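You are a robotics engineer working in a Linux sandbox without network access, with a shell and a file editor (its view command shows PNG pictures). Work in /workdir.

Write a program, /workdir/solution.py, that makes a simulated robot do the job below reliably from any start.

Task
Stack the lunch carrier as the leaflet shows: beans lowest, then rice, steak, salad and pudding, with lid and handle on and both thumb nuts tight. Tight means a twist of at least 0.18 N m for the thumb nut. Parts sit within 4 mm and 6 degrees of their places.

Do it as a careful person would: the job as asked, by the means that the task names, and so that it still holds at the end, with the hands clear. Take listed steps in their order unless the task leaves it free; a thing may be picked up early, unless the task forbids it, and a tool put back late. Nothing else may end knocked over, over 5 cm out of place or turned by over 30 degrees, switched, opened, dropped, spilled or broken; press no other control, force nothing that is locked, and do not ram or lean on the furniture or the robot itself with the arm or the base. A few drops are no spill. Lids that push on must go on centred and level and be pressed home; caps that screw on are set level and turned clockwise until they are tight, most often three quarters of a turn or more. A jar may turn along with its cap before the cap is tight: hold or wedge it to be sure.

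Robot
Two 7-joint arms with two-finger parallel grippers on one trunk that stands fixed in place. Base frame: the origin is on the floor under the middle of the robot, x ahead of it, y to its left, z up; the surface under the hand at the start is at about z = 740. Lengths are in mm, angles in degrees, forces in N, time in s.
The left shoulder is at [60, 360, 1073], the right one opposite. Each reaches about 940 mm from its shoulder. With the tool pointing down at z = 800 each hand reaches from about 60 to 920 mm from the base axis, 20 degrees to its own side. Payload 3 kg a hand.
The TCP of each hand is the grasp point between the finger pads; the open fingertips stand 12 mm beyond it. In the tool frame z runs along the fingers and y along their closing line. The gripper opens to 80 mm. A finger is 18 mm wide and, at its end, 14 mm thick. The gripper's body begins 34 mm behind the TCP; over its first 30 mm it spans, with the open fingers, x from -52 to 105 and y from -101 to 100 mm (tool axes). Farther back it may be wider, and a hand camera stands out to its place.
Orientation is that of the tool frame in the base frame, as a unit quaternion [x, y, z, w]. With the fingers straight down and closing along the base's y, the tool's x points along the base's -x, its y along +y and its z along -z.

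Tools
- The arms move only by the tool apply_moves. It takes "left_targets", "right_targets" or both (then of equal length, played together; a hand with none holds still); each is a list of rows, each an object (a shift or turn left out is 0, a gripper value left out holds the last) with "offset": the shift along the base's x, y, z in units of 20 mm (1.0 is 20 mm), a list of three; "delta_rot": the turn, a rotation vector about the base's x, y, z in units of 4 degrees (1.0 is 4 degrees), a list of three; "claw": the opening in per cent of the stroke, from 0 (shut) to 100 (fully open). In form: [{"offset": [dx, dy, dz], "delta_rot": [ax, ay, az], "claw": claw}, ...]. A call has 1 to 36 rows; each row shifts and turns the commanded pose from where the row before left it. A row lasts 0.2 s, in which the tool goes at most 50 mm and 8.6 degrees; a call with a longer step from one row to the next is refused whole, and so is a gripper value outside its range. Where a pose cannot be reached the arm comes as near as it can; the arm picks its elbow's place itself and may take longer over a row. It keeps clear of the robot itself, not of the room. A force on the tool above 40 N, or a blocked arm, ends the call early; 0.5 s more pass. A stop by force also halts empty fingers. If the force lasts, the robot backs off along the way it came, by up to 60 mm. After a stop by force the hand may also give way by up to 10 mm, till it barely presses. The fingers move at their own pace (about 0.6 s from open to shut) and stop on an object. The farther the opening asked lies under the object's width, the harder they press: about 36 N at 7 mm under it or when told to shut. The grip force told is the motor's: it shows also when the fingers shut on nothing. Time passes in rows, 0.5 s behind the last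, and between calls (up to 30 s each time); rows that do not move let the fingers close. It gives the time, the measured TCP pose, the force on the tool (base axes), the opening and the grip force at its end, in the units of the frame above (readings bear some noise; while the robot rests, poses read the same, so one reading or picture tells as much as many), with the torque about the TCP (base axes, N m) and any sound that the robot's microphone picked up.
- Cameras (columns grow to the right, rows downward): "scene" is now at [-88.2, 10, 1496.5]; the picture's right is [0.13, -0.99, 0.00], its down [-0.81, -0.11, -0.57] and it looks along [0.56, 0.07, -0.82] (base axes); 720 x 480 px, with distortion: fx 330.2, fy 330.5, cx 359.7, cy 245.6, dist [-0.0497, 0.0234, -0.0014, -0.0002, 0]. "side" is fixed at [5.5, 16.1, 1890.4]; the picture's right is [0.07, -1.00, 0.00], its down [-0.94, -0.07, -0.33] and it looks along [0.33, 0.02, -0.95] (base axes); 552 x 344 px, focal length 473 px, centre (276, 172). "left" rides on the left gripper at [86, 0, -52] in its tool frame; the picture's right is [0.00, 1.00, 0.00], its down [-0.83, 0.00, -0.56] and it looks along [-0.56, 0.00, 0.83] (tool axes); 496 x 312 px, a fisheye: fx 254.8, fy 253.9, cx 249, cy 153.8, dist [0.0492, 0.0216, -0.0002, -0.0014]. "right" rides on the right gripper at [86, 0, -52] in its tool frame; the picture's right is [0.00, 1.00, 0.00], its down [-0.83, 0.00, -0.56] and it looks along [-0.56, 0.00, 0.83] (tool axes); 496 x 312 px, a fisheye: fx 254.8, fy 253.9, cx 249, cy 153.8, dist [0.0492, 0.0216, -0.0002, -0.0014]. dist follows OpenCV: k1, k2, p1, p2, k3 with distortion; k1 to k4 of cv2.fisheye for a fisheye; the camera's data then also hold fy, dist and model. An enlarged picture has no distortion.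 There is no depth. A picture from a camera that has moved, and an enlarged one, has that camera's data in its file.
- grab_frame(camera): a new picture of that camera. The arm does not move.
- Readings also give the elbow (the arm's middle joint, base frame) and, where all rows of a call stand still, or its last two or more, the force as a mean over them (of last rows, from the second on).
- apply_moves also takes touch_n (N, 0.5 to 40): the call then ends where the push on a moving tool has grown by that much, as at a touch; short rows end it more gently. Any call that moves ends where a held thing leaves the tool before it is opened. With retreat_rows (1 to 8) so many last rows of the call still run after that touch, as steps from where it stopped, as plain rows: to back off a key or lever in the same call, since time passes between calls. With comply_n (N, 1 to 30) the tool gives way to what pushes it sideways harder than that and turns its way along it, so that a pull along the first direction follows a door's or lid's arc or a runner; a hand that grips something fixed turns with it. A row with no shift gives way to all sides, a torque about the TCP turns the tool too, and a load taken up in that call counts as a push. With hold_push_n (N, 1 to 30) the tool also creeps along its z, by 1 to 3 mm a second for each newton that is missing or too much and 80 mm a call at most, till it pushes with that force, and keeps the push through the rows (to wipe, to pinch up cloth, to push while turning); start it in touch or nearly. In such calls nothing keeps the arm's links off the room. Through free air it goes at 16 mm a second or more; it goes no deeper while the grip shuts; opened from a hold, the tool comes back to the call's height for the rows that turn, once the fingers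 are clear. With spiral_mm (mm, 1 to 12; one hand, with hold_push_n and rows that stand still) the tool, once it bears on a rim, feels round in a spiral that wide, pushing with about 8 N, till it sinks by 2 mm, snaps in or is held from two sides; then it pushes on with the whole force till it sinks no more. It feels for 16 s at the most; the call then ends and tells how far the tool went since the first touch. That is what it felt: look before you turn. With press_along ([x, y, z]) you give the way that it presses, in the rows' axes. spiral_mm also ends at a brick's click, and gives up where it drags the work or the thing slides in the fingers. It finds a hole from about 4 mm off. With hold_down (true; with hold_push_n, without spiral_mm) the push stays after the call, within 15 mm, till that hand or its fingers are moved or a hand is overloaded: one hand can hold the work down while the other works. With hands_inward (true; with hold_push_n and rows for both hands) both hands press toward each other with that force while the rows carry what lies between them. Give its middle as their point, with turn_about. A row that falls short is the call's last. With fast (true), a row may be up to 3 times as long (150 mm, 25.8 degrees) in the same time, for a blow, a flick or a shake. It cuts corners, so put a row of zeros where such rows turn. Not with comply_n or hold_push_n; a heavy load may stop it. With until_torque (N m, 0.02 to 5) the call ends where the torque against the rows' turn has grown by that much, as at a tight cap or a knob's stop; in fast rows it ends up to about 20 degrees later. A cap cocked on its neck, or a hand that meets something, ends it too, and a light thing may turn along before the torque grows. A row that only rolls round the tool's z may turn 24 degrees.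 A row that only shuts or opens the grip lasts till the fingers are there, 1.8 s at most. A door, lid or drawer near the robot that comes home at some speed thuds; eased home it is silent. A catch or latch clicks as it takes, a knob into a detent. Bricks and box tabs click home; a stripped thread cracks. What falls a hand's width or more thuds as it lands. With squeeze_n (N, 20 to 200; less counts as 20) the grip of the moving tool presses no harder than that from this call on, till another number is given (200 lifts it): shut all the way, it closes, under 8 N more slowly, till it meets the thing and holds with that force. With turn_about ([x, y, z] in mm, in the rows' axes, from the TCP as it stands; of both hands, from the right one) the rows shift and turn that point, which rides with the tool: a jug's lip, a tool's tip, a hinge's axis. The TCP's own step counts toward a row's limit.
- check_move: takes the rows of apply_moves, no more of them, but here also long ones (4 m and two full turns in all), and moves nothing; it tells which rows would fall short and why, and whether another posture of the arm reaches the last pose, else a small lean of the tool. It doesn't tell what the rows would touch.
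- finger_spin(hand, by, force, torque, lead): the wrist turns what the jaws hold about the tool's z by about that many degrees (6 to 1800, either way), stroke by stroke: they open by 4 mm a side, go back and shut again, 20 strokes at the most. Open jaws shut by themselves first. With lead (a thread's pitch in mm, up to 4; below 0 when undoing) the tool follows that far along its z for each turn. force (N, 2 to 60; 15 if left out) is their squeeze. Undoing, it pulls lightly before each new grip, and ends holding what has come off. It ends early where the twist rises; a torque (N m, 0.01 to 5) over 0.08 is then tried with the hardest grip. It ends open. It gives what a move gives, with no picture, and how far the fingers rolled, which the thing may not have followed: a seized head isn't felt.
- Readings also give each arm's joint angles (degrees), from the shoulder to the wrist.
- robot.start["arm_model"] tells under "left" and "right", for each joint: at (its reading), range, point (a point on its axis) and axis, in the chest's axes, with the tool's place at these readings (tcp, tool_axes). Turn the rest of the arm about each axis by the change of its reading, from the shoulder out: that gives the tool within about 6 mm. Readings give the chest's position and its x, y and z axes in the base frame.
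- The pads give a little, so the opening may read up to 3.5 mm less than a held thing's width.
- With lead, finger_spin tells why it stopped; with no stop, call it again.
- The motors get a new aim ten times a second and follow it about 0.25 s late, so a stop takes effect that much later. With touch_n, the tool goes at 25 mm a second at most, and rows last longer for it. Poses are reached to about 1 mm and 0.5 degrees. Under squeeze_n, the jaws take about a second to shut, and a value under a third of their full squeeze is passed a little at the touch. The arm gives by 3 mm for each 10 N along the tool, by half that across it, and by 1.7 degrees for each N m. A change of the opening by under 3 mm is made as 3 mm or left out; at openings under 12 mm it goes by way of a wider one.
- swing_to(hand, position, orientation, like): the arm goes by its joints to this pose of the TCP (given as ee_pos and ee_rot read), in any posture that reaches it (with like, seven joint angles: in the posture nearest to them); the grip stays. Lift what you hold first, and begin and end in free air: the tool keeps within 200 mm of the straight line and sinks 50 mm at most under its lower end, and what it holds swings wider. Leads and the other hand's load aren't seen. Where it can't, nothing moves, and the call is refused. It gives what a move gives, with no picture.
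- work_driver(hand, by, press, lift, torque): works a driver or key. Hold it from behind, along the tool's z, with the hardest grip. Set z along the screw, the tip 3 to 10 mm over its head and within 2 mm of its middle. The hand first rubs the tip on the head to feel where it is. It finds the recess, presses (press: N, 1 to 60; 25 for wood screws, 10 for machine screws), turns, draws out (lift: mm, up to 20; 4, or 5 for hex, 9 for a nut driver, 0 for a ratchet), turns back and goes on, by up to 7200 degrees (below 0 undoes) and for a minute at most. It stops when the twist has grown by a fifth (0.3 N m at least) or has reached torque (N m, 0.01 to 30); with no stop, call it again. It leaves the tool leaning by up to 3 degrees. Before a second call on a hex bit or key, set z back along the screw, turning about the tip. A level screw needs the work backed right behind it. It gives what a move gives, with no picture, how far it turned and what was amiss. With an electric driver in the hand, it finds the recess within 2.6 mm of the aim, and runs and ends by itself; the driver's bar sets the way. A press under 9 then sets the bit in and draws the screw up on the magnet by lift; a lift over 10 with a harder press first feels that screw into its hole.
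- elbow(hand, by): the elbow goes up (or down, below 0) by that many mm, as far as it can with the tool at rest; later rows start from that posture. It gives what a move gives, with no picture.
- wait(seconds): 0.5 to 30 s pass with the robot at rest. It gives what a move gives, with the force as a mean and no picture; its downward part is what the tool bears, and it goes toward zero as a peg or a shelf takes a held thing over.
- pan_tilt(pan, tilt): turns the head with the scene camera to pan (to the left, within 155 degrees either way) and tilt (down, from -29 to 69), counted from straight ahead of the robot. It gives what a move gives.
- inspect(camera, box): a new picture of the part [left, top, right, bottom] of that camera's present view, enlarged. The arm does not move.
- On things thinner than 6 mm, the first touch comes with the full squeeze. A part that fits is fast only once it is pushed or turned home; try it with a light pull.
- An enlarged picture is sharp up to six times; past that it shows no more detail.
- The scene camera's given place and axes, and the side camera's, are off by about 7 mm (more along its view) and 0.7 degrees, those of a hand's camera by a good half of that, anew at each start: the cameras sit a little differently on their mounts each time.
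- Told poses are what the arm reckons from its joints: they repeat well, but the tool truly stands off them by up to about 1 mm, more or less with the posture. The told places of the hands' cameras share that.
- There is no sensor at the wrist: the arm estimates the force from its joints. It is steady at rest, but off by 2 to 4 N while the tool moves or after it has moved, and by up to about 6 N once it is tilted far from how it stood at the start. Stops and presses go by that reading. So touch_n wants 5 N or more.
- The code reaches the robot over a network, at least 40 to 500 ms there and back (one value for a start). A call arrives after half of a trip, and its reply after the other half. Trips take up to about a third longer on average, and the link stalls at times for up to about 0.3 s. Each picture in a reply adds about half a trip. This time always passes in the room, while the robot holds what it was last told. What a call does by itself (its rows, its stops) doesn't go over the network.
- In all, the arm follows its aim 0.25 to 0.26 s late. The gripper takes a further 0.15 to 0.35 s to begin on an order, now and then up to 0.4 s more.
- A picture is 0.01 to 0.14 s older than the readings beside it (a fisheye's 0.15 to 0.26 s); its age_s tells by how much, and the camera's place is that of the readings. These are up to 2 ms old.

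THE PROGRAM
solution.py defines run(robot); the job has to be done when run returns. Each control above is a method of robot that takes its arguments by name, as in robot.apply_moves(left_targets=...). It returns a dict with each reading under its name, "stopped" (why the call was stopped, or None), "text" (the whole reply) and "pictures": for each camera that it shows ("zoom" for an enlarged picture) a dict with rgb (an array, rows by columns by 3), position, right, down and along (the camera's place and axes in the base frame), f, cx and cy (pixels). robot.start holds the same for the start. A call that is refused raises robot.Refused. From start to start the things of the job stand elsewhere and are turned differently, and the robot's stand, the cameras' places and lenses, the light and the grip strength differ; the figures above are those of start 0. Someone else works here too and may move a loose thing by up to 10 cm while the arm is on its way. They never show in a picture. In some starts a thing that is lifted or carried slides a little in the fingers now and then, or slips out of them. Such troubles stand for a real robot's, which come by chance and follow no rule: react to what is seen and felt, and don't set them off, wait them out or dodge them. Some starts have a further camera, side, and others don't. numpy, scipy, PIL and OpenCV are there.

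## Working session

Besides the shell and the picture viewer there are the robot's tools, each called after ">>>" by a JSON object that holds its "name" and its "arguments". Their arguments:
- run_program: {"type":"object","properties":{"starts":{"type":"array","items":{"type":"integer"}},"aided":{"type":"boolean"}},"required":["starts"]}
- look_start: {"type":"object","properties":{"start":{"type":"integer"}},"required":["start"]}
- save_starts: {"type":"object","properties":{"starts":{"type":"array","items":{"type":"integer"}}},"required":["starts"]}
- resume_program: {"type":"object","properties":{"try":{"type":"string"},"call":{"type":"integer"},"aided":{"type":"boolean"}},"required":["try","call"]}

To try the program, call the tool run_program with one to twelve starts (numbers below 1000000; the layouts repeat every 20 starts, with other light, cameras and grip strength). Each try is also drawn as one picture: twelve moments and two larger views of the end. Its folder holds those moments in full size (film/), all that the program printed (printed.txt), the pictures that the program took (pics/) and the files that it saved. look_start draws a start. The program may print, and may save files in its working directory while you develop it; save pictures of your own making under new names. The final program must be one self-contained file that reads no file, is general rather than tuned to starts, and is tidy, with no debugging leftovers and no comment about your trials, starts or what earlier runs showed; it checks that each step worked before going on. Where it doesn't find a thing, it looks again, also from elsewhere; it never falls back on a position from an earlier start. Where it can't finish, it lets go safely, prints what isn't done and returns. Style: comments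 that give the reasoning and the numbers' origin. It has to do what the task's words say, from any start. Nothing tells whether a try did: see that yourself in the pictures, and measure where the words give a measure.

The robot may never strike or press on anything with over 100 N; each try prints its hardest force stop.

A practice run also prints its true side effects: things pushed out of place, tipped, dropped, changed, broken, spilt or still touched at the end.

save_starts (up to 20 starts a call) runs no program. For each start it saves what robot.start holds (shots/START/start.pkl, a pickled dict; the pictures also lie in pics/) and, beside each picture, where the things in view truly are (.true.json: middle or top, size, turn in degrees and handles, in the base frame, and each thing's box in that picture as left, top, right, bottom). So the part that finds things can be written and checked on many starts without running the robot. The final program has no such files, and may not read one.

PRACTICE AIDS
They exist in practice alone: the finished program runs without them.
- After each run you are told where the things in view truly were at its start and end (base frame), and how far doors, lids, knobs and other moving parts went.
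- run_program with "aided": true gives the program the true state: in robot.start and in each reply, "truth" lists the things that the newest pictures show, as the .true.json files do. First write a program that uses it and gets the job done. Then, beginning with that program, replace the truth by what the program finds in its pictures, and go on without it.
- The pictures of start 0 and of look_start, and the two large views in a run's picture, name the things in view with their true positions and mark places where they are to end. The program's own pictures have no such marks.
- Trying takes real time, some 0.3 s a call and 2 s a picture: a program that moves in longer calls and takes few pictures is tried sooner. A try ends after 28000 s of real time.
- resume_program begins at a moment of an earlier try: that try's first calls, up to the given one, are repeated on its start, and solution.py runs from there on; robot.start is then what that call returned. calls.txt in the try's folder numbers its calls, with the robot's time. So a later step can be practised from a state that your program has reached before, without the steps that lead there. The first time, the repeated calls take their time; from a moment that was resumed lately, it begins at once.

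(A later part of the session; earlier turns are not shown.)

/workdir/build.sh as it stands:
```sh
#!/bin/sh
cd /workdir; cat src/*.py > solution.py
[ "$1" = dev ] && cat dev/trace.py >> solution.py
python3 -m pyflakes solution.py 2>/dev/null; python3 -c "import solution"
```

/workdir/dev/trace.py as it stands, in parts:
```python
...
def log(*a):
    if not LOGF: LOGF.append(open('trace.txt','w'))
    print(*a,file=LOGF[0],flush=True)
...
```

>>> {"name": "run_program", "arguments": {"starts": [0,1,4,6,9,10,16,17,18,19], "aided": true}}

```text
start 0: the program crashed; ended at 67 s after 24 calls; force stops 0; side effects: none; picture: runs/014_start0/film.png
truly, at the start (base frame, mm): carrier frame middle [333.0, -20.0, 862.0], turned 167.0 degrees; bean pan middle [538.0, 467.0, 761.0], turned -79.0 degrees; rice pan middle [569.0, -10.0, 761.0], turned -19.0 degrees; steak pan middle [335.0, 202.0, 761.0], turned -61.0 degrees; salad pan middle [376.0, 444.0, 761.0], turned -52.0 degrees; pudding pan middle [549.0, 235.0, 761.0], turned -45.0 degrees; carrier lid middle [627.0, -229.0, 752.0], turned 118.0 degrees; carrying handle middle [378.0, -421.0, 762.0], turned -16.0 degrees; thumb nut middle [432.0, -205.0, 747.0], turned 55.0 degrees; thumb nut middle [344.0, -229.0, 747.0], turned -172.0 degrees; carrier leaflet middle [780.0, 422.0, 873.0], turned -88.0 degrees
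truly, at the end (base frame, mm): carrier frame middle [333.0, -20.0, 862.0], turned 167.0 degrees; bean pan middle [538.0, 467.0, 761.0], turned -79.0 degrees; rice pan middle [569.0, -10.0, 761.0], turned -19.0 degrees; steak pan middle [335.0, 202.0, 761.0], turned -61.0 degrees; salad pan middle [376.0, 444.0, 761.0], turned -52.0 degrees; pudding pan middle [549.0, 235.0, 761.0], turned -45.0 degrees; carrier lid middle [627.0, -229.0, 752.0], turned 118.0 degrees; carrying handle middle [378.0, -421.0, 762.0], turned -16.0 degrees; thumb nut middle [432.0, -205.0, 747.0], turned 55.0 degrees; thumb nut middle [344.0, -229.0, 747.0], turned -172.0 degrees
Traceback (most recent call last):
  File "solution.py", line 1338, in run
    Job(robot).run()
    ~~~~~~~~~~~~~~^^
  File "solution.py", line 1314, in run
    self.calibrate(arm)
    ~~~~~~~~~~~~~~^^^^^
  File "solution.py", line 1020, in calibrate
    seen = Fit(fingers, views, scan(fingers, views, [np.eye(4)], 0.8, 13, 13)[0][1], (3, 3, 3, 0, 0, 0), FINE)
                               ~~~~^^^^^^^^^^^^^^^^^^^^^^^^^^^^^^^^^^^^^^^^^^
  File "solution.py", line 535, in scan
    found = sample(field, (pixels + 0.5) / shrink - 0.5, cv2.BORDER_CONSTANT)
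  File "solution.py", line 414, in sample
    return cv2.remap(image, pixels[..., 0], pixels[..., 1], cv2.INTER_LINEAR, borderMode=border)
           ~~~~~~~~~^^^^^^^^^^^^^^^^^^^^^^^^^^^^^^^^^^^^^^^^^^^^^^^^^^^^^^^^^^^^^^^^^^^^^^^^^^^^
cv2.error: OpenCV(4.12.0) /io/opencv/modules/imgproc/src/imgwarp.cpp:1713: error: (-215:Assertion failed) dst.cols < SHRT_MAX && dst.rows < SHRT_MAX && src.cols < SHRT_MAX && src.rows < SHRT_MAX in function 'remap'

start 1: the program crashed; ended at 63 s after 24 calls; force stops 0; side effects: none; picture: runs/014_start1/film.png
truly, at the start (base frame, mm): carrier frame middle [505.0, -50.0, 862.0], turned -90.0 degrees; bean pan middle [636.0, 275.0, 761.0], turned 155.0 degrees; rice pan middle [584.0, -284.0, 761.0], turned 172.0 degrees; steak pan middle [329.0, 89.0, 761.0], turned 67.0 degrees; salad pan middle [395.0, 303.0, 761.0], turned -66.0 degrees; pudding pan middle [708.0, -91.0, 761.0], turned 15.0 degrees; carrier lid middle [366.0, -322.0, 752.0], turned -100.0 degrees; carrying handle middle [563.0, -435.0, 762.0], turned -168.0 degrees; thumb nut middle [368.0, -89.0, 747.0], turned 165.0 degrees; thumb nut middle [397.0, -479.0, 747.0], turned -83.0 degrees
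truly, at the end (base frame, mm): carrier frame middle [505.0, -50.0, 862.0], turned -90.0 degrees; bean pan middle [636.0, 275.0, 761.0], turned 155.0 degrees; rice pan middle [584.0, -284.0, 761.0], turned 172.0 degrees; steak pan middle [329.0, 89.0, 761.0], turned 67.0 degrees; salad pan middle [395.0, 303.0, 761.0], turned -66.0 degrees; pudding pan middle [708.0, -91.0, 761.0], turned 15.0 degrees; carrier lid middle [366.0, -322.0, 752.0], turned -100.0 degrees; carrying handle middle [563.0, -435.0, 762.0], turned -168.0 degrees; thumb nut middle [368.0, -89.0, 747.0], turned 165.0 degrees; thumb nut middle [397.0, -479.0, 747.0], turned -83.0 degrees
Traceback (most recent call last):
  File "solution.py", line 1338, in run
    Job(robot).run()
    ~~~~~~~~~~~~~~^^
  File "solution.py", line 1314, in run
    self.calibrate(arm)
    ~~~~~~~~~~~~~~^^^^^
  File "solution.py", line 1020, in calibrate
    seen = Fit(fingers, views, scan(fingers, views, [np.eye(4)], 0.8, 13, 13)[0][1], (3, 3, 3, 0, 0, 0), FINE)
                               ~~~~^^^^^^^^^^^^^^^^^^^^^^^^^^^^^^^^^^^^^^^^^^
  File "solution.py", line 535, in scan
    found = sample(field, (pixels + 0.5) / shrink - 0.5, cv2.BORDER_CONSTANT)
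  File "solution.py", line 414, in sample
    return cv2.remap(image, pixels[..., 0], pixels[..., 1], cv2.INTER_LINEAR, borderMode=border)
           ~~~~~~~~~^^^^^^^^^^^^^^^^^^^^^^^^^^^^^^^^^^^^^^^^^^^^^^^^^^^^^^^^^^^^^^^^^^^^^^^^^^^^
cv2.error: OpenCV(4.12.0) /io/opencv/modules/imgproc/src/imgwarp.cpp:1713: error: (-215:Assertion failed) dst.cols < SHRT_MAX && dst.rows < SHRT_MAX && src.cols < SHRT_MAX && src.rows < SHRT_MAX in function 'remap'

start 4: the program crashed; ended at 58 s after 26 calls; force stops 0; side effects: none; picture: runs/014_start4/film.png
truly, at the start (base frame, mm): carrier frame middle [473.0, 84.0, 862.0], turned -97.0 degrees; bean pan middle [546.0, 574.0, 761.0], turned -135.0 degrees; rice pan middle [546.0, -151.0, 761.0], turned -172.0 degrees; steak pan middle [369.0, 287.0, 761.0], turned -59.0 degrees; salad pan middle [326.0, 523.0, 761.0], turned 108.0 degrees; pudding pan middle [557.0, 300.0, 761.0], turned -2.0 degrees; carrier lid middle [438.0, -326.0, 752.0], turned 34.0 degrees; carrying handle middle [330.0, -9.0, 762.0], turned -102.0 degrees; thumb nut middle [414.0, -105.0, 747.0], turned 147.0 degrees; thumb nut middle [400.0, -169.0, 747.0], turned -150.0 degrees; carrier leaflet middle [776.0, 451.0, 873.0], turned -90.0 degrees
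truly, at the end (base frame, mm): carrier frame middle [473.0, 84.0, 862.0], turned -97.0 degrees; bean pan middle [546.0, 574.0, 761.0], turned -135.0 degrees; rice pan middle [546.0, -151.0, 761.0], turned -172.0 degrees; steak pan middle [369.0, 287.0, 761.0], turned -59.0 degrees; salad pan middle [326.0, 523.0, 761.0], turned 108.0 degrees; pudding pan middle [557.0, 300.0, 761.0], turned -2.0 degrees; carrier lid middle [438.0, -326.0, 752.0], turned 34.0 degrees; carrying handle middle [330.0, -9.0, 762.0], turned -102.0 degrees; thumb nut middle [414.0, -105.0, 747.0], turned 147.0 degrees; thumb nut middle [400.0, -169.0, 747.0], turned -150.0 degrees
Traceback (most recent call last):
  File "solution.py", line 1338, in run
    Job(robot).run()
    ~~~~~~~~~~~~~~^^
  File "solution.py", line 1314, in run
    self.calibrate(arm)
    ~~~~~~~~~~~~~~^^^^^
  File "solution.py", line 1020, in calibrate
    seen = Fit(fingers, views, scan(fingers, views, [np.eye(4)], 0.8, 13, 13)[0][1], (3, 3, 3, 0, 0, 0), FINE)
                               ~~~~^^^^^^^^^^^^^^^^^^^^^^^^^^^^^^^^^^^^^^^^^^
  File "solution.py", line 535, in scan
    found = sample(field, (pixels + 0.5) / shrink - 0.5, cv2.BORDER_CONSTANT)
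  File "solution.py", line 414, in sample
    return cv2.remap(image, pixels[..., 0], pixels[..., 1], cv2.INTER_LINEAR, borderMode=border)
           ~~~~~~~~~^^^^^^^^^^^^^^^^^^^^^^^^^^^^^^^^^^^^^^^^^^^^^^^^^^^^^^^^^^^^^^^^^^^^^^^^^^^^
cv2.error: OpenCV(4.12.0) /io/opencv/modules/imgproc/src/imgwarp.cpp:1713: error: (-215:Assertion failed) dst.cols < SHRT_MAX && dst.rows < SHRT_MAX && src.cols < SHRT_MAX && src.rows < SHRT_MAX in function 'remap'

start 6: the program crashed; ended at 63 s after 26 calls; force stops 0; side effects: none; picture: runs/014_start6/film.png
truly, at the start (base frame, mm): carrier frame middle [501.0, 21.0, 862.0], turned -85.0 degrees; bean pan middle [632.0, 468.0, 761.0], turned 111.0 degrees; rice pan middle [735.0, -30.0, 761.0], turned -128.0 degrees; steak pan middle [380.0, 258.0, 761.0], turned 162.0 degrees; salad pan middle [446.0, 448.0, 761.0], turned 91.0 degrees; pudding pan middle [563.0, 229.0, 761.0], turned -78.0 degrees; carrier lid middle [605.0, -246.0, 752.0], turned 68.0 degrees; carrying handle middle [335.0, 44.0, 762.0], turned -36.0 degrees; thumb nut middle [472.0, -291.0, 747.0], turned 118.0 degrees; thumb nut middle [343.0, -186.0, 747.0], turned 145.0 degrees; carrier leaflet middle [842.0, 337.0, 873.0], turned -89.0 degrees
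truly, at the end (base frame, mm): carrier frame middle [501.0, 21.0, 862.0], turned -85.0 degrees; bean pan middle [632.0, 468.0, 761.0], turned 111.0 degrees; rice pan middle [735.0, -30.0, 761.0], turned -128.0 degrees; steak pan middle [380.0, 258.0, 761.0], turned 162.0 degrees; salad pan middle [446.0, 448.0, 761.0], turned 91.0 degrees; pudding pan middle [563.0, 229.0, 761.0], turned -78.0 degrees; carrier lid middle [605.0, -246.0, 752.0], turned 68.0 degrees; carrying handle middle [335.0, 44.0, 762.0], turned -36.0 degrees; thumb nut middle [472.0, -291.0, 747.0], turned 118.0 degrees; thumb nut middle [343.0, -186.0, 747.0], turned 145.0 degrees
Traceback (most recent call last):
  File "solution.py", line 1338, in run
    Job(robot).run()
    ~~~~~~~~~~~~~~^^
  File "solution.py", line 1314, in run
    self.calibrate(arm)
    ~~~~~~~~~~~~~~^^^^^
  File "solution.py", line 1020, in calibrate
    seen = Fit(fingers, views, scan(fingers, views, [np.eye(4)], 0.8, 13, 13)[0][1], (3, 3, 3, 0, 0, 0), FINE)
                               ~~~~^^^^^^^^^^^^^^^^^^^^^^^^^^^^^^^^^^^^^^^^^^
  File "solution.py", line 535, in scan
    found = sample(field, (pixels + 0.5) / shrink - 0.5, cv2.BORDER_CONSTANT)
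  File "solution.py", line 414, in sample
    return cv2.remap(image, pixels[..., 0], pixels[..., 1], cv2.INTER_LINEAR, borderMode=border)
           ~~~~~~~~~^^^^^^^^^^^^^^^^^^^^^^^^^^^^^^^^^^^^^^^^^^^^^^^^^^^^^^^^^^^^^^^^^^^^^^^^^^^^
cv2.error: OpenCV(4.12.0) /io/opencv/modules/imgproc/src/imgwarp.cpp:1713: error: (-215:Assertion failed) dst.cols < SHRT_MAX && dst.rows < SHRT_MAX && src.cols < SHRT_MAX && src.rows < SHRT_MAX in function 'remap'

start 9: the program crashed; ended at 68 s after 27 calls; force stops 0; side effects: none; picture: runs/014_start9/film.png
truly, at the start (base frame, mm): carrier frame middle [688.0, 52.0, 862.0], turned 177.0 degrees; bean pan middle [649.0, 512.0, 761.0], turned -42.0 degrees; rice pan middle [786.0, -130.0, 761.0], turned 112.0 degrees; steak pan middle [567.0, 283.0, 761.0], turned -96.0 degrees; salad pan middle [459.0, 502.0, 761.0], turned 72.0 degrees; pudding pan middle [724.0, 259.0, 761.0], turned -75.0 degrees; carrier lid middle [778.0, -388.0, 752.0], turned 128.0 degrees; carrying handle middle [477.0, -237.0, 762.0], turned 169.0 degrees; thumb nut middle [508.0, -24.0, 747.0], turned -165.0 degrees; thumb nut middle [603.0, -182.0, 747.0], turned -41.0 degrees; carrier leaflet middle [923.0, 409.0, 873.0], turned -90.0 degrees
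truly, at the end (base frame, mm): carrier frame middle [688.0, 52.0, 862.0], turned 177.0 degrees; bean pan middle [649.0, 512.0, 761.0], turned -42.0 degrees; rice pan middle [786.0, -130.0, 761.0], turned 112.0 degrees; steak pan middle [567.0, 283.0, 761.0], turned -96.0 degrees; salad pan middle [459.0, 502.0, 761.0], turned 72.0 degrees; pudding pan middle [724.0, 259.0, 761.0], turned -75.0 degrees; carrier lid middle [778.0, -388.0, 752.0], turned 128.0 degrees; carrying handle middle [477.0, -237.0, 762.0], turned 169.0 degrees; thumb nut middle [508.0, -24.0, 747.0], turned -165.0 degrees; thumb nut middle [603.0, -182.0, 747.0], turned -41.0 degrees
Traceback (most recent call last):
  File "solution.py", line 1338, in run
    Job(robot).run()
    ~~~~~~~~~~~~~~^^
  File "solution.py", line 1314, in run
    self.calibrate(arm)
    ~~~~~~~~~~~~~~^^^^^
  File "solution.py", line 1020, in calibrate
    seen = Fit(fingers, views, scan(fingers, views, [np.eye(4)], 0.8, 13, 13)[0][1], (3, 3, 3, 0, 0, 0), FINE)
                               ~~~~^^^^^^^^^^^^^^^^^^^^^^^^^^^^^^^^^^^^^^^^^^
  File "solution.py", line 535, in scan
    found = sample(field, (pixels + 0.5) / shrink - 0.5, cv2.BORDER_CONSTANT)
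  File "solution.py", line 414, in sample
    return cv2.remap(image, pixels[..., 0], pixels[..., 1], cv2.INTER_LINEAR, borderMode=border)
           ~~~~~~~~~^^^^^^^^^^^^^^^^^^^^^^^^^^^^^^^^^^^^^^^^^^^^^^^^^^^^^^^^^^^^^^^^^^^^^^^^^^^^
cv2.error: OpenCV(4.12.0) /io/opencv/modules/imgproc/src/imgwarp.cpp:1713: error: (-215:Assertion failed) dst.cols < SHRT_MAX && dst.rows < SHRT_MAX && src.cols < SHRT_MAX && src.rows < SHRT_MAX in function 'remap'

start 10: the program crashed; ended at 59 s after 26 calls; force stops 0; side effects: none; picture: runs/014_start10/film.png
truly, at the start (base frame, mm): carrier frame middle [497.0, -37.0, 862.0], turned 178.0 degrees; bean pan middle [614.0, 331.0, 761.0], turned -53.0 degrees; rice pan middle [702.0, -149.0, 761.0], turned -63.0 degrees; steak pan middle [427.0, 148.0, 761.0], turned -64.0 degrees; salad pan middle [443.0, 372.0, 761.0], turned -89.0 degrees; pudding pan middle [622.0, 140.0, 761.0], turned 5.0 degrees; carrier lid middle [510.0, -316.0, 752.0], turned 78.0 degrees; carrying handle middle [726.0, -434.0, 762.0], turned 153.0 degrees; thumb nut middle [596.0, -537.0, 747.0], turned 76.0 degrees; thumb nut middle [483.0, -166.0, 747.0], turned -26.0 degrees; carrier leaflet middle [894.0, 283.0, 873.0], turned -92.0 degrees
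truly, at the end (base frame, mm): carrier frame middle [497.0, -37.0, 862.0], turned 178.0 degrees; bean pan middle [614.0, 331.0, 761.0], turned -53.0 degrees; rice pan middle [702.0, -149.0, 761.0], turned -63.0 degrees; steak pan middle [427.0, 148.0, 761.0], turned -64.0 degrees; salad pan middle [443.0, 372.0, 761.0], turned -89.0 degrees; pudding pan middle [622.0, 140.0, 761.0], turned 5.0 degrees; carrier lid middle [510.0, -316.0, 752.0], turned 78.0 degrees; carrying handle middle [726.0, -434.0, 762.0], turned 153.0 degrees; thumb nut middle [596.0, -537.0, 747.0], turned 76.0 degrees; thumb nut middle [483.0, -166.0, 747.0], turned -26.0 degrees
Traceback (most recent call last):
  File "solution.py", line 1338, in run
    Job(robot).run()
    ~~~~~~~~~~~~~~^^
  File "solution.py", line 1314, in run
    self.calibrate(arm)
    ~~~~~~~~~~~~~~^^^^^
  File "solution.py", line 1020, in calibrate
    seen = Fit(fingers, views, scan(fingers, views, [np.eye(4)], 0.8, 13, 13)[0][1], (3, 3, 3, 0, 0, 0), FINE)
                               ~~~~^^^^^^^^^^^^^^^^^^^^^^^^^^^^^^^^^^^^^^^^^^
  File "solution.py", line 535, in scan
    found = sample(field, (pixels + 0.5) / shrink - 0.5, cv2.BORDER_CONSTANT)
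  File "solution.py", line 414, in sample
    return cv2.remap(image, pixels[..., 0], pixels[..., 1], cv2.INTER_LINEAR, borderMode=border)
           ~~~~~~~~~^^^^^^^^^^^^^^^^^^^^^^^^^^^^^^^^^^^^^^^^^^^^^^^^^^^^^^^^^^^^^^^^^^^^^^^^^^^^
cv2.error: OpenCV(4.12.0) /io/opencv/modules/imgproc/src/imgwarp.cpp:1713: error: (-215:Assertion failed) dst.cols < SHRT_MAX && dst.rows < SHRT_MAX && src.cols < SHRT_MAX && src.rows < SHRT_MAX in function 'remap'

start 16: the program crashed; ended at 67 s after 25 calls; force stops 0; side effects: none; picture: runs/014_start16/film.png
truly, at the start (base frame, mm): carrier frame middle [490.0, 163.0, 862.0], turned -178.0 degrees; bean pan middle [530.0, 520.0, 761.0], turned -58.0 degrees; rice pan middle [655.0, 48.0, 761.0], turned 82.0 degrees; steak pan middle [370.0, 342.0, 761.0], turned -71.0 degrees; salad pan middle [372.0, 551.0, 761.0], turned -37.0 degrees; pudding pan middle [530.0, 340.0, 761.0], turned -60.0 degrees; carrier lid middle [638.0, -270.0, 752.0], turned -180.0 degrees; carrying handle middle [470.0, -57.0, 762.0], turned 4.0 degrees; thumb nut middle [330.0, -203.0, 747.0], turned 126.0 degrees; thumb nut middle [360.0, 96.0, 747.0], turned -26.0 degrees; carrier leaflet middle [771.0, 469.0, 873.0], turned -84.0 degrees
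truly, at the end (base frame, mm): carrier frame middle [490.0, 163.0, 862.0], turned -178.0 degrees; bean pan middle [530.0, 520.0, 761.0], turned -58.0 degrees; rice pan middle [655.0, 48.0, 761.0], turned 82.0 degrees; steak pan middle [370.0, 342.0, 761.0], turned -71.0 degrees; salad pan middle [372.0, 551.0, 761.0], turned -37.0 degrees; pudding pan middle [530.0, 340.0, 761.0], turned -60.0 degrees; carrier lid middle [638.0, -270.0, 752.0], turned -180.0 degrees; carrying handle middle [470.0, -57.0, 762.0], turned 4.0 degrees; thumb nut middle [330.0, -203.0, 747.0], turned 126.0 degrees; thumb nut middle [360.0, 96.0, 747.0], turned -26.0 degrees
Traceback (most recent call last):
  File "solution.py", line 1338, in run
    Job(robot).run()
    ~~~~~~~~~~~~~~^^
  File "solution.py", line 1314, in run
    self.calibrate(arm)
    ~~~~~~~~~~~~~~^^^^^
  File "solution.py", line 1020, in calibrate
    seen = Fit(fingers, views, scan(fingers, views, [np.eye(4)], 0.8, 13, 13)[0][1], (3, 3, 3, 0, 0, 0), FINE)
                               ~~~~^^^^^^^^^^^^^^^^^^^^^^^^^^^^^^^^^^^^^^^^^^
  File "solution.py", line 535, in scan
    found = sample(field, (pixels + 0.5) / shrink - 0.5, cv2.BORDER_CONSTANT)
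  File "solution.py", line 414, in sample
    return cv2.remap(image, pixels[..., 0], pixels[..., 1], cv2.INTER_LINEAR, borderMode=border)
           ~~~~~~~~~^^^^^^^^^^^^^^^^^^^^^^^^^^^^^^^^^^^^^^^^^^^^^^^^^^^^^^^^^^^^^^^^^^^^^^^^^^^^
cv2.error: OpenCV(4.12.0) /io/opencv/modules/imgproc/src/imgwarp.cpp:1713: error: (-215:Assertion failed) dst.cols < SHRT_MAX && dst.rows < SHRT_MAX && src.cols < SHRT_MAX && src.rows < SHRT_MAX in function 'remap'

start 17: the program crashed; ended at 61 s after 25 calls; force stops 0; side effects: none; picture: runs/014_start17/film.png
truly, at the start (base frame, mm): carrier frame middle [444.0, 96.0, 862.0], turned -87.0 degrees; bean pan middle [565.0, 519.0, 761.0], turned 118.0 degrees; rice pan middle [641.0, 83.0, 761.0], turned -22.0 degrees; steak pan middle [385.0, 290.0, 761.0], turned -63.0 degrees; salad pan middle [356.0, 497.0, 761.0], turned -102.0 degrees; pudding pan middle [519.0, 312.0, 761.0], turned -75.0 degrees; carrier lid middle [706.0, -254.0, 752.0], turned 12.0 degrees; carrying handle middle [437.0, -92.0, 762.0], turned -74.0 degrees; thumb nut middle [280.0, 65.0, 747.0], turned 49.0 degrees; thumb nut middle [438.0, -210.0, 747.0], turned -18.0 degrees; carrier leaflet middle [783.0, 423.0, 873.0], turned -90.0 degrees
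truly, at the end (base frame, mm): carrier frame middle [444.0, 96.0, 862.0], turned -87.0 degrees; bean pan middle [565.0, 519.0, 761.0], turned 118.0 degrees; rice pan middle [641.0, 83.0, 761.0], turned -22.0 degrees; steak pan middle [385.0, 290.0, 761.0], turned -63.0 degrees; salad pan middle [356.0, 497.0, 761.0], turned -102.0 degrees; pudding pan middle [519.0, 312.0, 761.0], turned -75.0 degrees; carrier lid middle [706.0, -254.0, 752.0], turned 12.0 degrees; carrying handle middle [437.0, -92.0, 762.0], turned -74.0 degrees; thumb nut middle [280.0, 65.0, 747.0], turned 49.0 degrees; thumb nut middle [438.0, -210.0, 747.0], turned -18.0 degrees
Traceback (most recent call last):
  File "solution.py", line 1338, in run
    Job(robot).run()
    ~~~~~~~~~~~~~~^^
  File "solution.py", line 1314, in run
    self.calibrate(arm)
    ~~~~~~~~~~~~~~^^^^^
  File "solution.py", line 1020, in calibrate
    seen = Fit(fingers, views, scan(fingers, views, [np.eye(4)], 0.8, 13, 13)[0][1], (3, 3, 3, 0, 0, 0), FINE)
                               ~~~~^^^^^^^^^^^^^^^^^^^^^^^^^^^^^^^^^^^^^^^^^^
  File "solution.py", line 535, in scan
    found = sample(field, (pixels + 0.5) / shrink - 0.5, cv2.BORDER_CONSTANT)
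  File "solution.py", line 414, in sample
    return cv2.remap(image, pixels[..., 0], pixels[..., 1], cv2.INTER_LINEAR, borderMode=border)
           ~~~~~~~~~^^^^^^^^^^^^^^^^^^^^^^^^^^^^^^^^^^^^^^^^^^^^^^^^^^^^^^^^^^^^^^^^^^^^^^^^^^^^
cv2.error: OpenCV(4.12.0) /io/opencv/modules/imgproc/src/imgwarp.cpp:1713: error: (-215:Assertion failed) dst.cols < SHRT_MAX && dst.rows < SHRT_MAX && src.cols < SHRT_MAX && src.rows < SHRT_MAX in function 'remap'

start 18: the program crashed; ended at 57 s after 25 calls; force stops 0; side effects: none; picture: runs/014_start18/film.png
truly, at the start (base frame, mm): carrier frame middle [447.0, -31.0, 862.0], turned 46.0 degrees; bean pan middle [630.0, 480.0, 761.0], turned 170.0 degrees; rice pan middle [746.0, -6.0, 761.0], turned -63.0 degrees; steak pan middle [488.0, 209.0, 761.0], turned -71.0 degrees; salad pan middle [424.0, 513.0, 761.0], turned -147.0 degrees; pudding pan middle [628.0, 232.0, 761.0], turned -63.0 degrees; carrier lid middle [653.0, -315.0, 752.0], turned -46.0 degrees; carrying handle middle [673.0, -143.0, 762.0], turned 180.0 degrees; thumb nut middle [513.0, -321.0, 747.0], turned 143.0 degrees; thumb nut middle [416.0, -313.0, 747.0], turned -158.0 degrees; carrier leaflet middle [838.0, 371.0, 873.0], turned -91.0 degrees
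truly, at the end (base frame, mm): carrier frame middle [447.0, -31.0, 862.0], turned 46.0 degrees; bean pan middle [630.0, 480.0, 761.0], turned 170.0 degrees; rice pan middle [746.0, -6.0, 761.0], turned -63.0 degrees; steak pan middle [488.0, 209.0, 761.0], turned -71.0 degrees; salad pan middle [424.0, 513.0, 761.0], turned -147.0 degrees; pudding pan middle [628.0, 232.0, 761.0], turned -63.0 degrees; carrier lid middle [653.0, -315.0, 752.0], turned -46.0 degrees; carrying handle middle [673.0, -143.0, 762.0], turned 180.0 degrees; thumb nut middle [513.0, -321.0, 747.0], turned 143.0 degrees; thumb nut middle [416.0, -313.0, 747.0], turned -158.0 degrees
Traceback (most recent call last):
  File "solution.py", line 1338, in run
    Job(robot).run()
    ~~~~~~~~~~~~~~^^
  File "solution.py", line 1314, in run
    self.calibrate(arm)
    ~~~~~~~~~~~~~~^^^^^
  File "solution.py", line 1020, in calibrate
    seen = Fit(fingers, views, scan(fingers, views, [np.eye(4)], 0.8, 13, 13)[0][1], (3, 3, 3, 0, 0, 0), FINE)
                               ~~~~^^^^^^^^^^^^^^^^^^^^^^^^^^^^^^^^^^^^^^^^^^
  File "solution.py", line 535, in scan
    found = sample(field, (pixels + 0.5) / shrink - 0.5, cv2.BORDER_CONSTANT)
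  File "solution.py", line 414, in sample
    return cv2.remap(image, pixels[..., 0], pixels[..., 1], cv2.INTER_LINEAR, borderMode=border)
           ~~~~~~~~~^^^^^^^^^^^^^^^^^^^^^^^^^^^^^^^^^^^^^^^^^^^^^^^^^^^^^^^^^^^^^^^^^^^^^^^^^^^^
cv2.error: OpenCV(4.12.0) /io/opencv/modules/imgproc/src/imgwarp.cpp:1713: error: (-215:Assertion failed) dst.cols < SHRT_MAX && dst.rows < SHRT_MAX && src.cols < SHRT_MAX && src.rows < SHRT_MAX in function 'remap'

start 19: the program crashed; ended at 59 s after 26 calls; force stops 0; side effects: none; picture: runs/014_start19/film.png
truly, at the start (base frame, mm): carrier frame middle [487.0, 124.0, 862.0], turned -90.0 degrees; bean pan middle [612.0, 551.0, 761.0], turned -92.0 degrees; rice pan middle [738.0, 90.0, 761.0], turned 115.0 degrees; steak pan middle [379.0, 314.0, 761.0], turned 105.0 degrees; salad pan middle [425.0, 579.0, 761.0], turned -84.0 degrees; pudding pan middle [587.0, 344.0, 761.0], turned -72.0 degrees; carrier lid middle [486.0, -210.0, 752.0], turned -78.0 degrees; carrying handle middle [340.0, 30.0, 762.0], turned -70.0 degrees; thumb nut middle [468.0, -11.0, 747.0], turned -6.0 degrees; thumb nut middle [349.0, -231.0, 747.0], turned -98.0 degrees; carrier leaflet middle [807.0, 538.0, 873.0], turned -84.0 degrees
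truly, at the end (base frame, mm): carrier frame middle [487.0, 124.0, 862.0], turned -90.0 degrees; bean pan middle [612.0, 551.0, 761.0], turned -92.0 degrees; rice pan middle [738.0, 90.0, 761.0], turned 115.0 degrees; steak pan middle [379.0, 314.0, 761.0], turned 105.0 degrees; salad pan middle [425.0, 579.0, 761.0], turned -84.0 degrees; pudding pan middle [587.0, 344.0, 761.0], turned -72.0 degrees; carrier lid middle [486.0, -210.0, 752.0], turned -78.0 degrees; carrying handle middle [340.0, 30.0, 762.0], turned -70.0 degrees; thumb nut middle [468.0, -11.0, 747.0], turned -6.0 degrees; thumb nut middle [349.0, -231.0, 747.0], turned -98.0 degrees
Traceback (most recent call last):
  File "solution.py", line 1338, in run
    Job(robot).run()
    ~~~~~~~~~~~~~~^^
  File "solution.py", line 1314, in run
    self.calibrate(arm)
    ~~~~~~~~~~~~~~^^^^^
  File "solution.py", line 1020, in calibrate
    seen = Fit(fingers, views, scan(fingers, views, [np.eye(4)], 0.8, 13, 13)[0][1], (3, 3, 3, 0, 0, 0), FINE)
                               ~~~~^^^^^^^^^^^^^^^^^^^^^^^^^^^^^^^^^^^^^^^^^^
  File "solution.py", line 535, in scan
    found = sample(field, (pixels + 0.5) / shrink - 0.5, cv2.BORDER_CONSTANT)
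  File "solution.py", line 414, in sample
    return cv2.remap(image, pixels[..., 0], pixels[..., 1], cv2.INTER_LINEAR, borderMode=border)
           ~~~~~~~~~^^^^^^^^^^^^^^^^^^^^^^^^^^^^^^^^^^^^^^^^^^^^^^^^^^^^^^^^^^^^^^^^^^^^^^^^^^^^
cv2.error: OpenCV(4.12.0) /io/opencv/modules/imgproc/src/imgwarp.cpp:1713: error: (-215:Assertion failed) dst.cols < SHRT_MAX && dst.rows < SHRT_MAX && src.cols < SHRT_MAX && src.rows < SHRT_MAX in function 'remap'
```

```bash
cd /workdir && sed -i 's/scan(fingers, views, \[np.eye(4)\], 0.8, 13, 13)/scan(fingers, views, [np.eye(4)], 0.9, 13, 13)/' src/e_job.py && cat >> dev/trace.py <<'EOF'
_run=run
import builtins
def print(*a,**k):
    if 'file' in k or not str(a[0]).startswith('Setback'): builtins.print(*a,**k)
def run(robot):
    try: _run(robot)
    except Exception as e:
        log(traceback.format_exc()); builtins.print('CRASH',repr(e)[:150])
EOF
./build.sh dev; rm -rf runs/014_*
```

```text
(no output)
```

>>> {"name": "run_program", "arguments": {"starts": [4,18], "aided": true}}

```text
start 4: the program ran to its end; ended at 520 s after 395 calls; force stops 0; side effects: none; picture: runs/015_start4/film.png
truly, at the start (base frame, mm): carrier frame middle [473.0, 84.0, 862.0], turned -97.0 degrees; bean pan middle [546.0, 574.0, 761.0], turned -135.0 degrees; rice pan middle [546.0, -151.0, 761.0], turned -172.0 degrees; steak pan middle [369.0, 287.0, 761.0], turned -59.0 degrees; salad pan middle [326.0, 523.0, 761.0], turned 108.0 degrees; pudding pan middle [557.0, 300.0, 761.0], turned -2.0 degrees; carrier lid middle [438.0, -326.0, 752.0], turned 34.0 degrees; carrying handle middle [330.0, -9.0, 762.0], turned -102.0 degrees; thumb nut middle [414.0, -105.0, 747.0], turned 147.0 degrees; thumb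 nut middle [400.0, -169.0, 747.0], turned -150.0 degrees; carrier leaflet middle [776.0, 451.0, 873.0], turned -90.0 degrees
truly, at the end (base frame, mm): carrier frame middle [473.0, 84.0, 862.0], turned -97.0 degrees; bean pan middle [473.0, 84.0, 768.0], turned 83.0 degrees; rice pan middle [473.0, 85.0, 806.0], turned -97.0 degrees; steak pan middle [472.0, 84.0, 844.0], turned -98.0 degrees; salad pan middle [472.0, 85.0, 882.0], turned 83.0 degrees; pudding pan middle [473.0, 84.0, 920.0], turned -97.0 degrees; carrier lid middle [473.0, 84.0, 947.0], turned 83.0 degrees; carrying handle middle [345.0, 36.0, 750.0], turned -96.0 degrees; thumb nut middle [414.0, -105.0, 747.0], turned 147.0 degrees; thumb nut middle [400.0, -169.0, 747.0], turned -150.0 degrees
Not done: handle, first thumb nut, second thumb nut

start 18: the program ran to its end; ended at 630 s after 461 calls; force stops 0; side effects: marmita handle is still touched; picture: runs/015_start18/film.png
truly, at the start (base frame, mm): carrier frame middle [447.0, -31.0, 862.0], turned 46.0 degrees; bean pan middle [630.0, 480.0, 761.0], turned 170.0 degrees; rice pan middle [746.0, -6.0, 761.0], turned -63.0 degrees; steak pan middle [488.0, 209.0, 761.0], turned -71.0 degrees; salad pan middle [424.0, 513.0, 761.0], turned -147.0 degrees; pudding pan middle [628.0, 232.0, 761.0], turned -63.0 degrees; carrier lid middle [653.0, -315.0, 752.0], turned -46.0 degrees; carrying handle middle [673.0, -143.0, 762.0], turned 180.0 degrees; thumb nut middle [513.0, -321.0, 747.0], turned 143.0 degrees; thumb nut middle [416.0, -313.0, 747.0], turned -158.0 degrees; carrier leaflet middle [838.0, 371.0, 873.0], turned -91.0 degrees
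truly, at the end (base frame, mm): carrier frame middle [446.0, -31.0, 862.0], turned 46.0 degrees; bean pan middle [446.0, -31.0, 768.0], turned 46.0 degrees; rice pan middle [445.0, -31.0, 806.0], turned -134.0 degrees; steak pan middle [446.0, -30.0, 844.0], turned -133.0 degrees; salad pan middle [447.0, -31.0, 882.0], turned -134.0 degrees; pudding pan middle [445.0, -31.0, 920.0], turned -134.0 degrees; carrier lid middle [446.0, -32.0, 947.0], turned 46.0 degrees; carrying handle middle [290.0, -688.0, 1208.0], turned 125.0 degrees; thumb nut middle [513.0, -321.0, 747.0], turned 143.0 degrees; thumb nut middle [416.0, -313.0, 747.0], turned -158.0 degrees
Not done: handle, first thumb nut, second thumb nut
```

```bash
cd /workdir && for k in 4 18; do echo == $k; grep "setback\|slipped\|!" runs/015_start$k/trace.txt | cut -c1-170; grep -m1 -A22 "plan . handle" runs/015_start$k/trace.txt | cut -c1-170; done
```

```text
== 4
   ! 203 t291.0 apply_moves stopped in row 5 (left hand): the held thing left the tool; the comman ['heard: thud']
203 t291.0 slipped l pudding pan at [559.0, 354.0, 1037.0] landed [([561.0, 298.0, 761.0], 0, -11.0)] 
208 t295.8 setback it slipped out of the fingers  
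   ! 275 t376.9 swing_to stopped (right hand): the held thing left the tool; the commanded pose []
275 t376.9 slipped r lid at [463.0, -280.0, 826.0] landed [([451.0, -306.0, 752.0], 0, 38.0)] 
280 t382.1 setback it slipped out of the fingers  
   ! 350 t461.4 swing_to stopped (right hand): the held thing left the tool; the commanded pose ['heard: thud']
350 t461.4 slipped r handle at [378.0, 30.0, 1040.0] landed [([345.0, 36.0, 750.0], 95, -96.0)] 
355 t466.6 setback it slipped out of the fingers  
375 t493.3 setback a rod's tip can't be made out  
390 t510.8 setback the handle is not where it was  
326 t436.3 plan r handle strain 0.09 lean 0 
331 t441.2 stack r frame share 0.81 hole 0.62 err [-0.5, 0.2, -1.1] -0.0 tilt 0.2/0 
335 t443.7 rod r frame share 0.80 hole 0.59  off [-0.13, 0.78, -0.48]
336 t443.7 rod r frame share 0.60 hole 0.79  off [-1.42, -0.26, 0.48]
336 t443.7 rods r err [-1.0, 0.6, -1.5] -0.5 tilt 0.0/0 
342 t451.0 located r handle share 0.89 hole 1.00 err [-0.6, 0.4, -0.6] -0.5 tilt 0.1/0 
344 t452.6 located r handle share 0.93 hole 1.00 err [-0.9, 0.3, -0.9] -0.5 tilt 0.3/0 
348 t458.3 held r handle share 0.70 hole 0.75 err [-1.8, -1.4, -0.9] -0.7 tilt 2.3/1 moved 4.37
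   ! 350 t461.4 swing_to stopped (right hand): the held thing left the tool; the commanded pose ['heard: thud']
350 t461.4 slipped r handle at [378.0, 30.0, 1040.0] landed [([345.0, 36.0, 750.0], 95, -96.0)] 
355 t466.6 seated r handle share 0.52 hole 0.79 err [122.7, 47.2, 228.1] 0.8 tilt 0.2/95 shift [-4.31, -1.33, -1.34]
355 t466.6 setback it slipped out of the fingers  
364 t472.2 plan r handle strain 1.36 lean 10 
370 t490.8 stack r frame share 0.81 hole 0.62 err [-0.7, 0.6, -1.2] -0.1 tilt 0.2/0 
374 t493.3 rod r frame share 0.68 hole 0.60  off [-0.8, -1.14, -0.21]
375 t493.3 rod r frame share 0.49 hole 0.58  off [-0.85, -0.7, 0.42]
375 t493.3 setback a rod's tip can't be made out  
375 t493.3 plan r handle strain 1.31 lean 10 
380 t499.6 stack r frame share 0.85 hole 0.74 err [-0.6, 0.6, -1.0] -0.0 tilt 0.2/0 
384 t501.8 rod r frame share 0.78 hole 0.73  off [-0.81, -0.27, -0.14]
385 t501.8 rod r frame share 0.92 hole 1.00  off [-1.53, -0.57, 0.03]
385 t501.8 rods r err [-1.6, 0.5, -1.6] -0.3 tilt 0.0/0 
390 t510.8 located r handle share 0.25 hole 0.30 err [480.3, -722.9, 10.4] -84.8 tilt 0.2/95 
== 18
   ! 62 t110.9 apply_moves stopped in row 6 (left hand): the held thing left the tool; the comman ['heard: thud']
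62 t110.9 slipped l bean pan at [621.0, 427.0, 1046.0] landed [([635.0, 480.0, 761.0], 0, 160.0)] 
67 t116.0 setback it slipped out of the fingers  
   ! 231 t333.7 apply_moves stopped in row 4 (left hand): the held thing left the tool; the comman []
231 t333.7 setback it slipped out of the fingers  
271 t380.3 setback the pudding pan caught on a rod's tip  
374 t508.5 setback the handle caught on a rod's tip  
422 t577.1 setback the handle sticks on the rods  
458 t623.6 setback the handle caught on a rod's tip  
345 t476.0 plan r handle strain 0.01 lean 0 
350 t481.3 stack r frame share 0.78 hole 0.44 err [1.7, -0.6, -0.3] -0.2 tilt 0.2/0 
354 t483.9 rod r frame share 0.91 hole 0.92  off [-0.99, -0.58, 0.34]
355 t483.9 rod r frame share 0.98 hole 1.00  off [-1.39, -0.45, 0.43]
355 t483.9 rods r err [0.7, -0.7, -0.7] -0.4 tilt 0.0/0 
360 t490.4 located r handle share 1.00 hole 1.00 err [1.2, -0.9, -0.4] -0.4 tilt 0.1/0 
362 t492.1 located r handle share 0.92 hole 0.92 err [1.0, -0.7, -0.8] -0.3 tilt 0.1/0 
366 t497.9 held r handle share 0.67 hole 0.46 err [-0.7, -1.2, 1.3] -0.5 tilt 5.4/0 moved 8.89
371 t504.6 held r handle share 0.70 hole 0.67 err [0.2, -2.3, 1.9] -0.2 tilt 0.7/6 moved 1.23
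371 t504.6 aligned r miss [0.89, 0.98, 6.47]
374 t508.5 held r handle share 0.66 hole 0.71 err [1.0, -0.9, 2.1] -0.5 tilt 4.0/5 moved 6.06
374 t508.5 setback the handle caught on a rod's tip  
379 t520.1 plan r handle strain 0.01 lean 0 
384 t531.8 stack r frame share 0.92 hole 0.90 err [1.4, -0.8, -1.1] -0.5 tilt 0.3/0 
388 t534.3 rod r frame share 0.91 hole 0.98  off [-1.1, 0.14, 0.1]
389 t534.3 rod r frame share 0.95 hole 1.00  off [-1.22, 0.08, -0.21]
389 t534.3 rods r err [0.8, -0.7, -1.1] -0.5 tilt 0.0/0 
394 t540.8 located r handle share 1.00 hole 1.00 err [0.6, -0.5, -0.6] -0.2 tilt 0.1/0 
396 t542.5 located r handle share 0.79 hole 0.79 err [0.4, -1.0, -1.0] -0.3 tilt 0.1/0 
400 t548.3 held r handle share 0.56 hole 0.46 err [2.8, -1.0, 4.5] -0.1 tilt 6.0/0 moved 11.64
405 t554.6 held r handle share 0.70 hole 0.75 err [1.4, 0.7, 3.7] -0.7 tilt 0.4/6 moved 1.23
405 t554.6 aligned r miss [0.39, 0.78, 5.06]
408 t557.7 held r handle share 0.84 hole 1.00 err [1.2, 0.4, 5.2] -0.1 tilt 1.4/6 moved 2.37
```

```bash
cd /workdir && python3 dev/rv.py 015_start18 362 366 371 374 396 400 405 408
```

```text
(no output)
```

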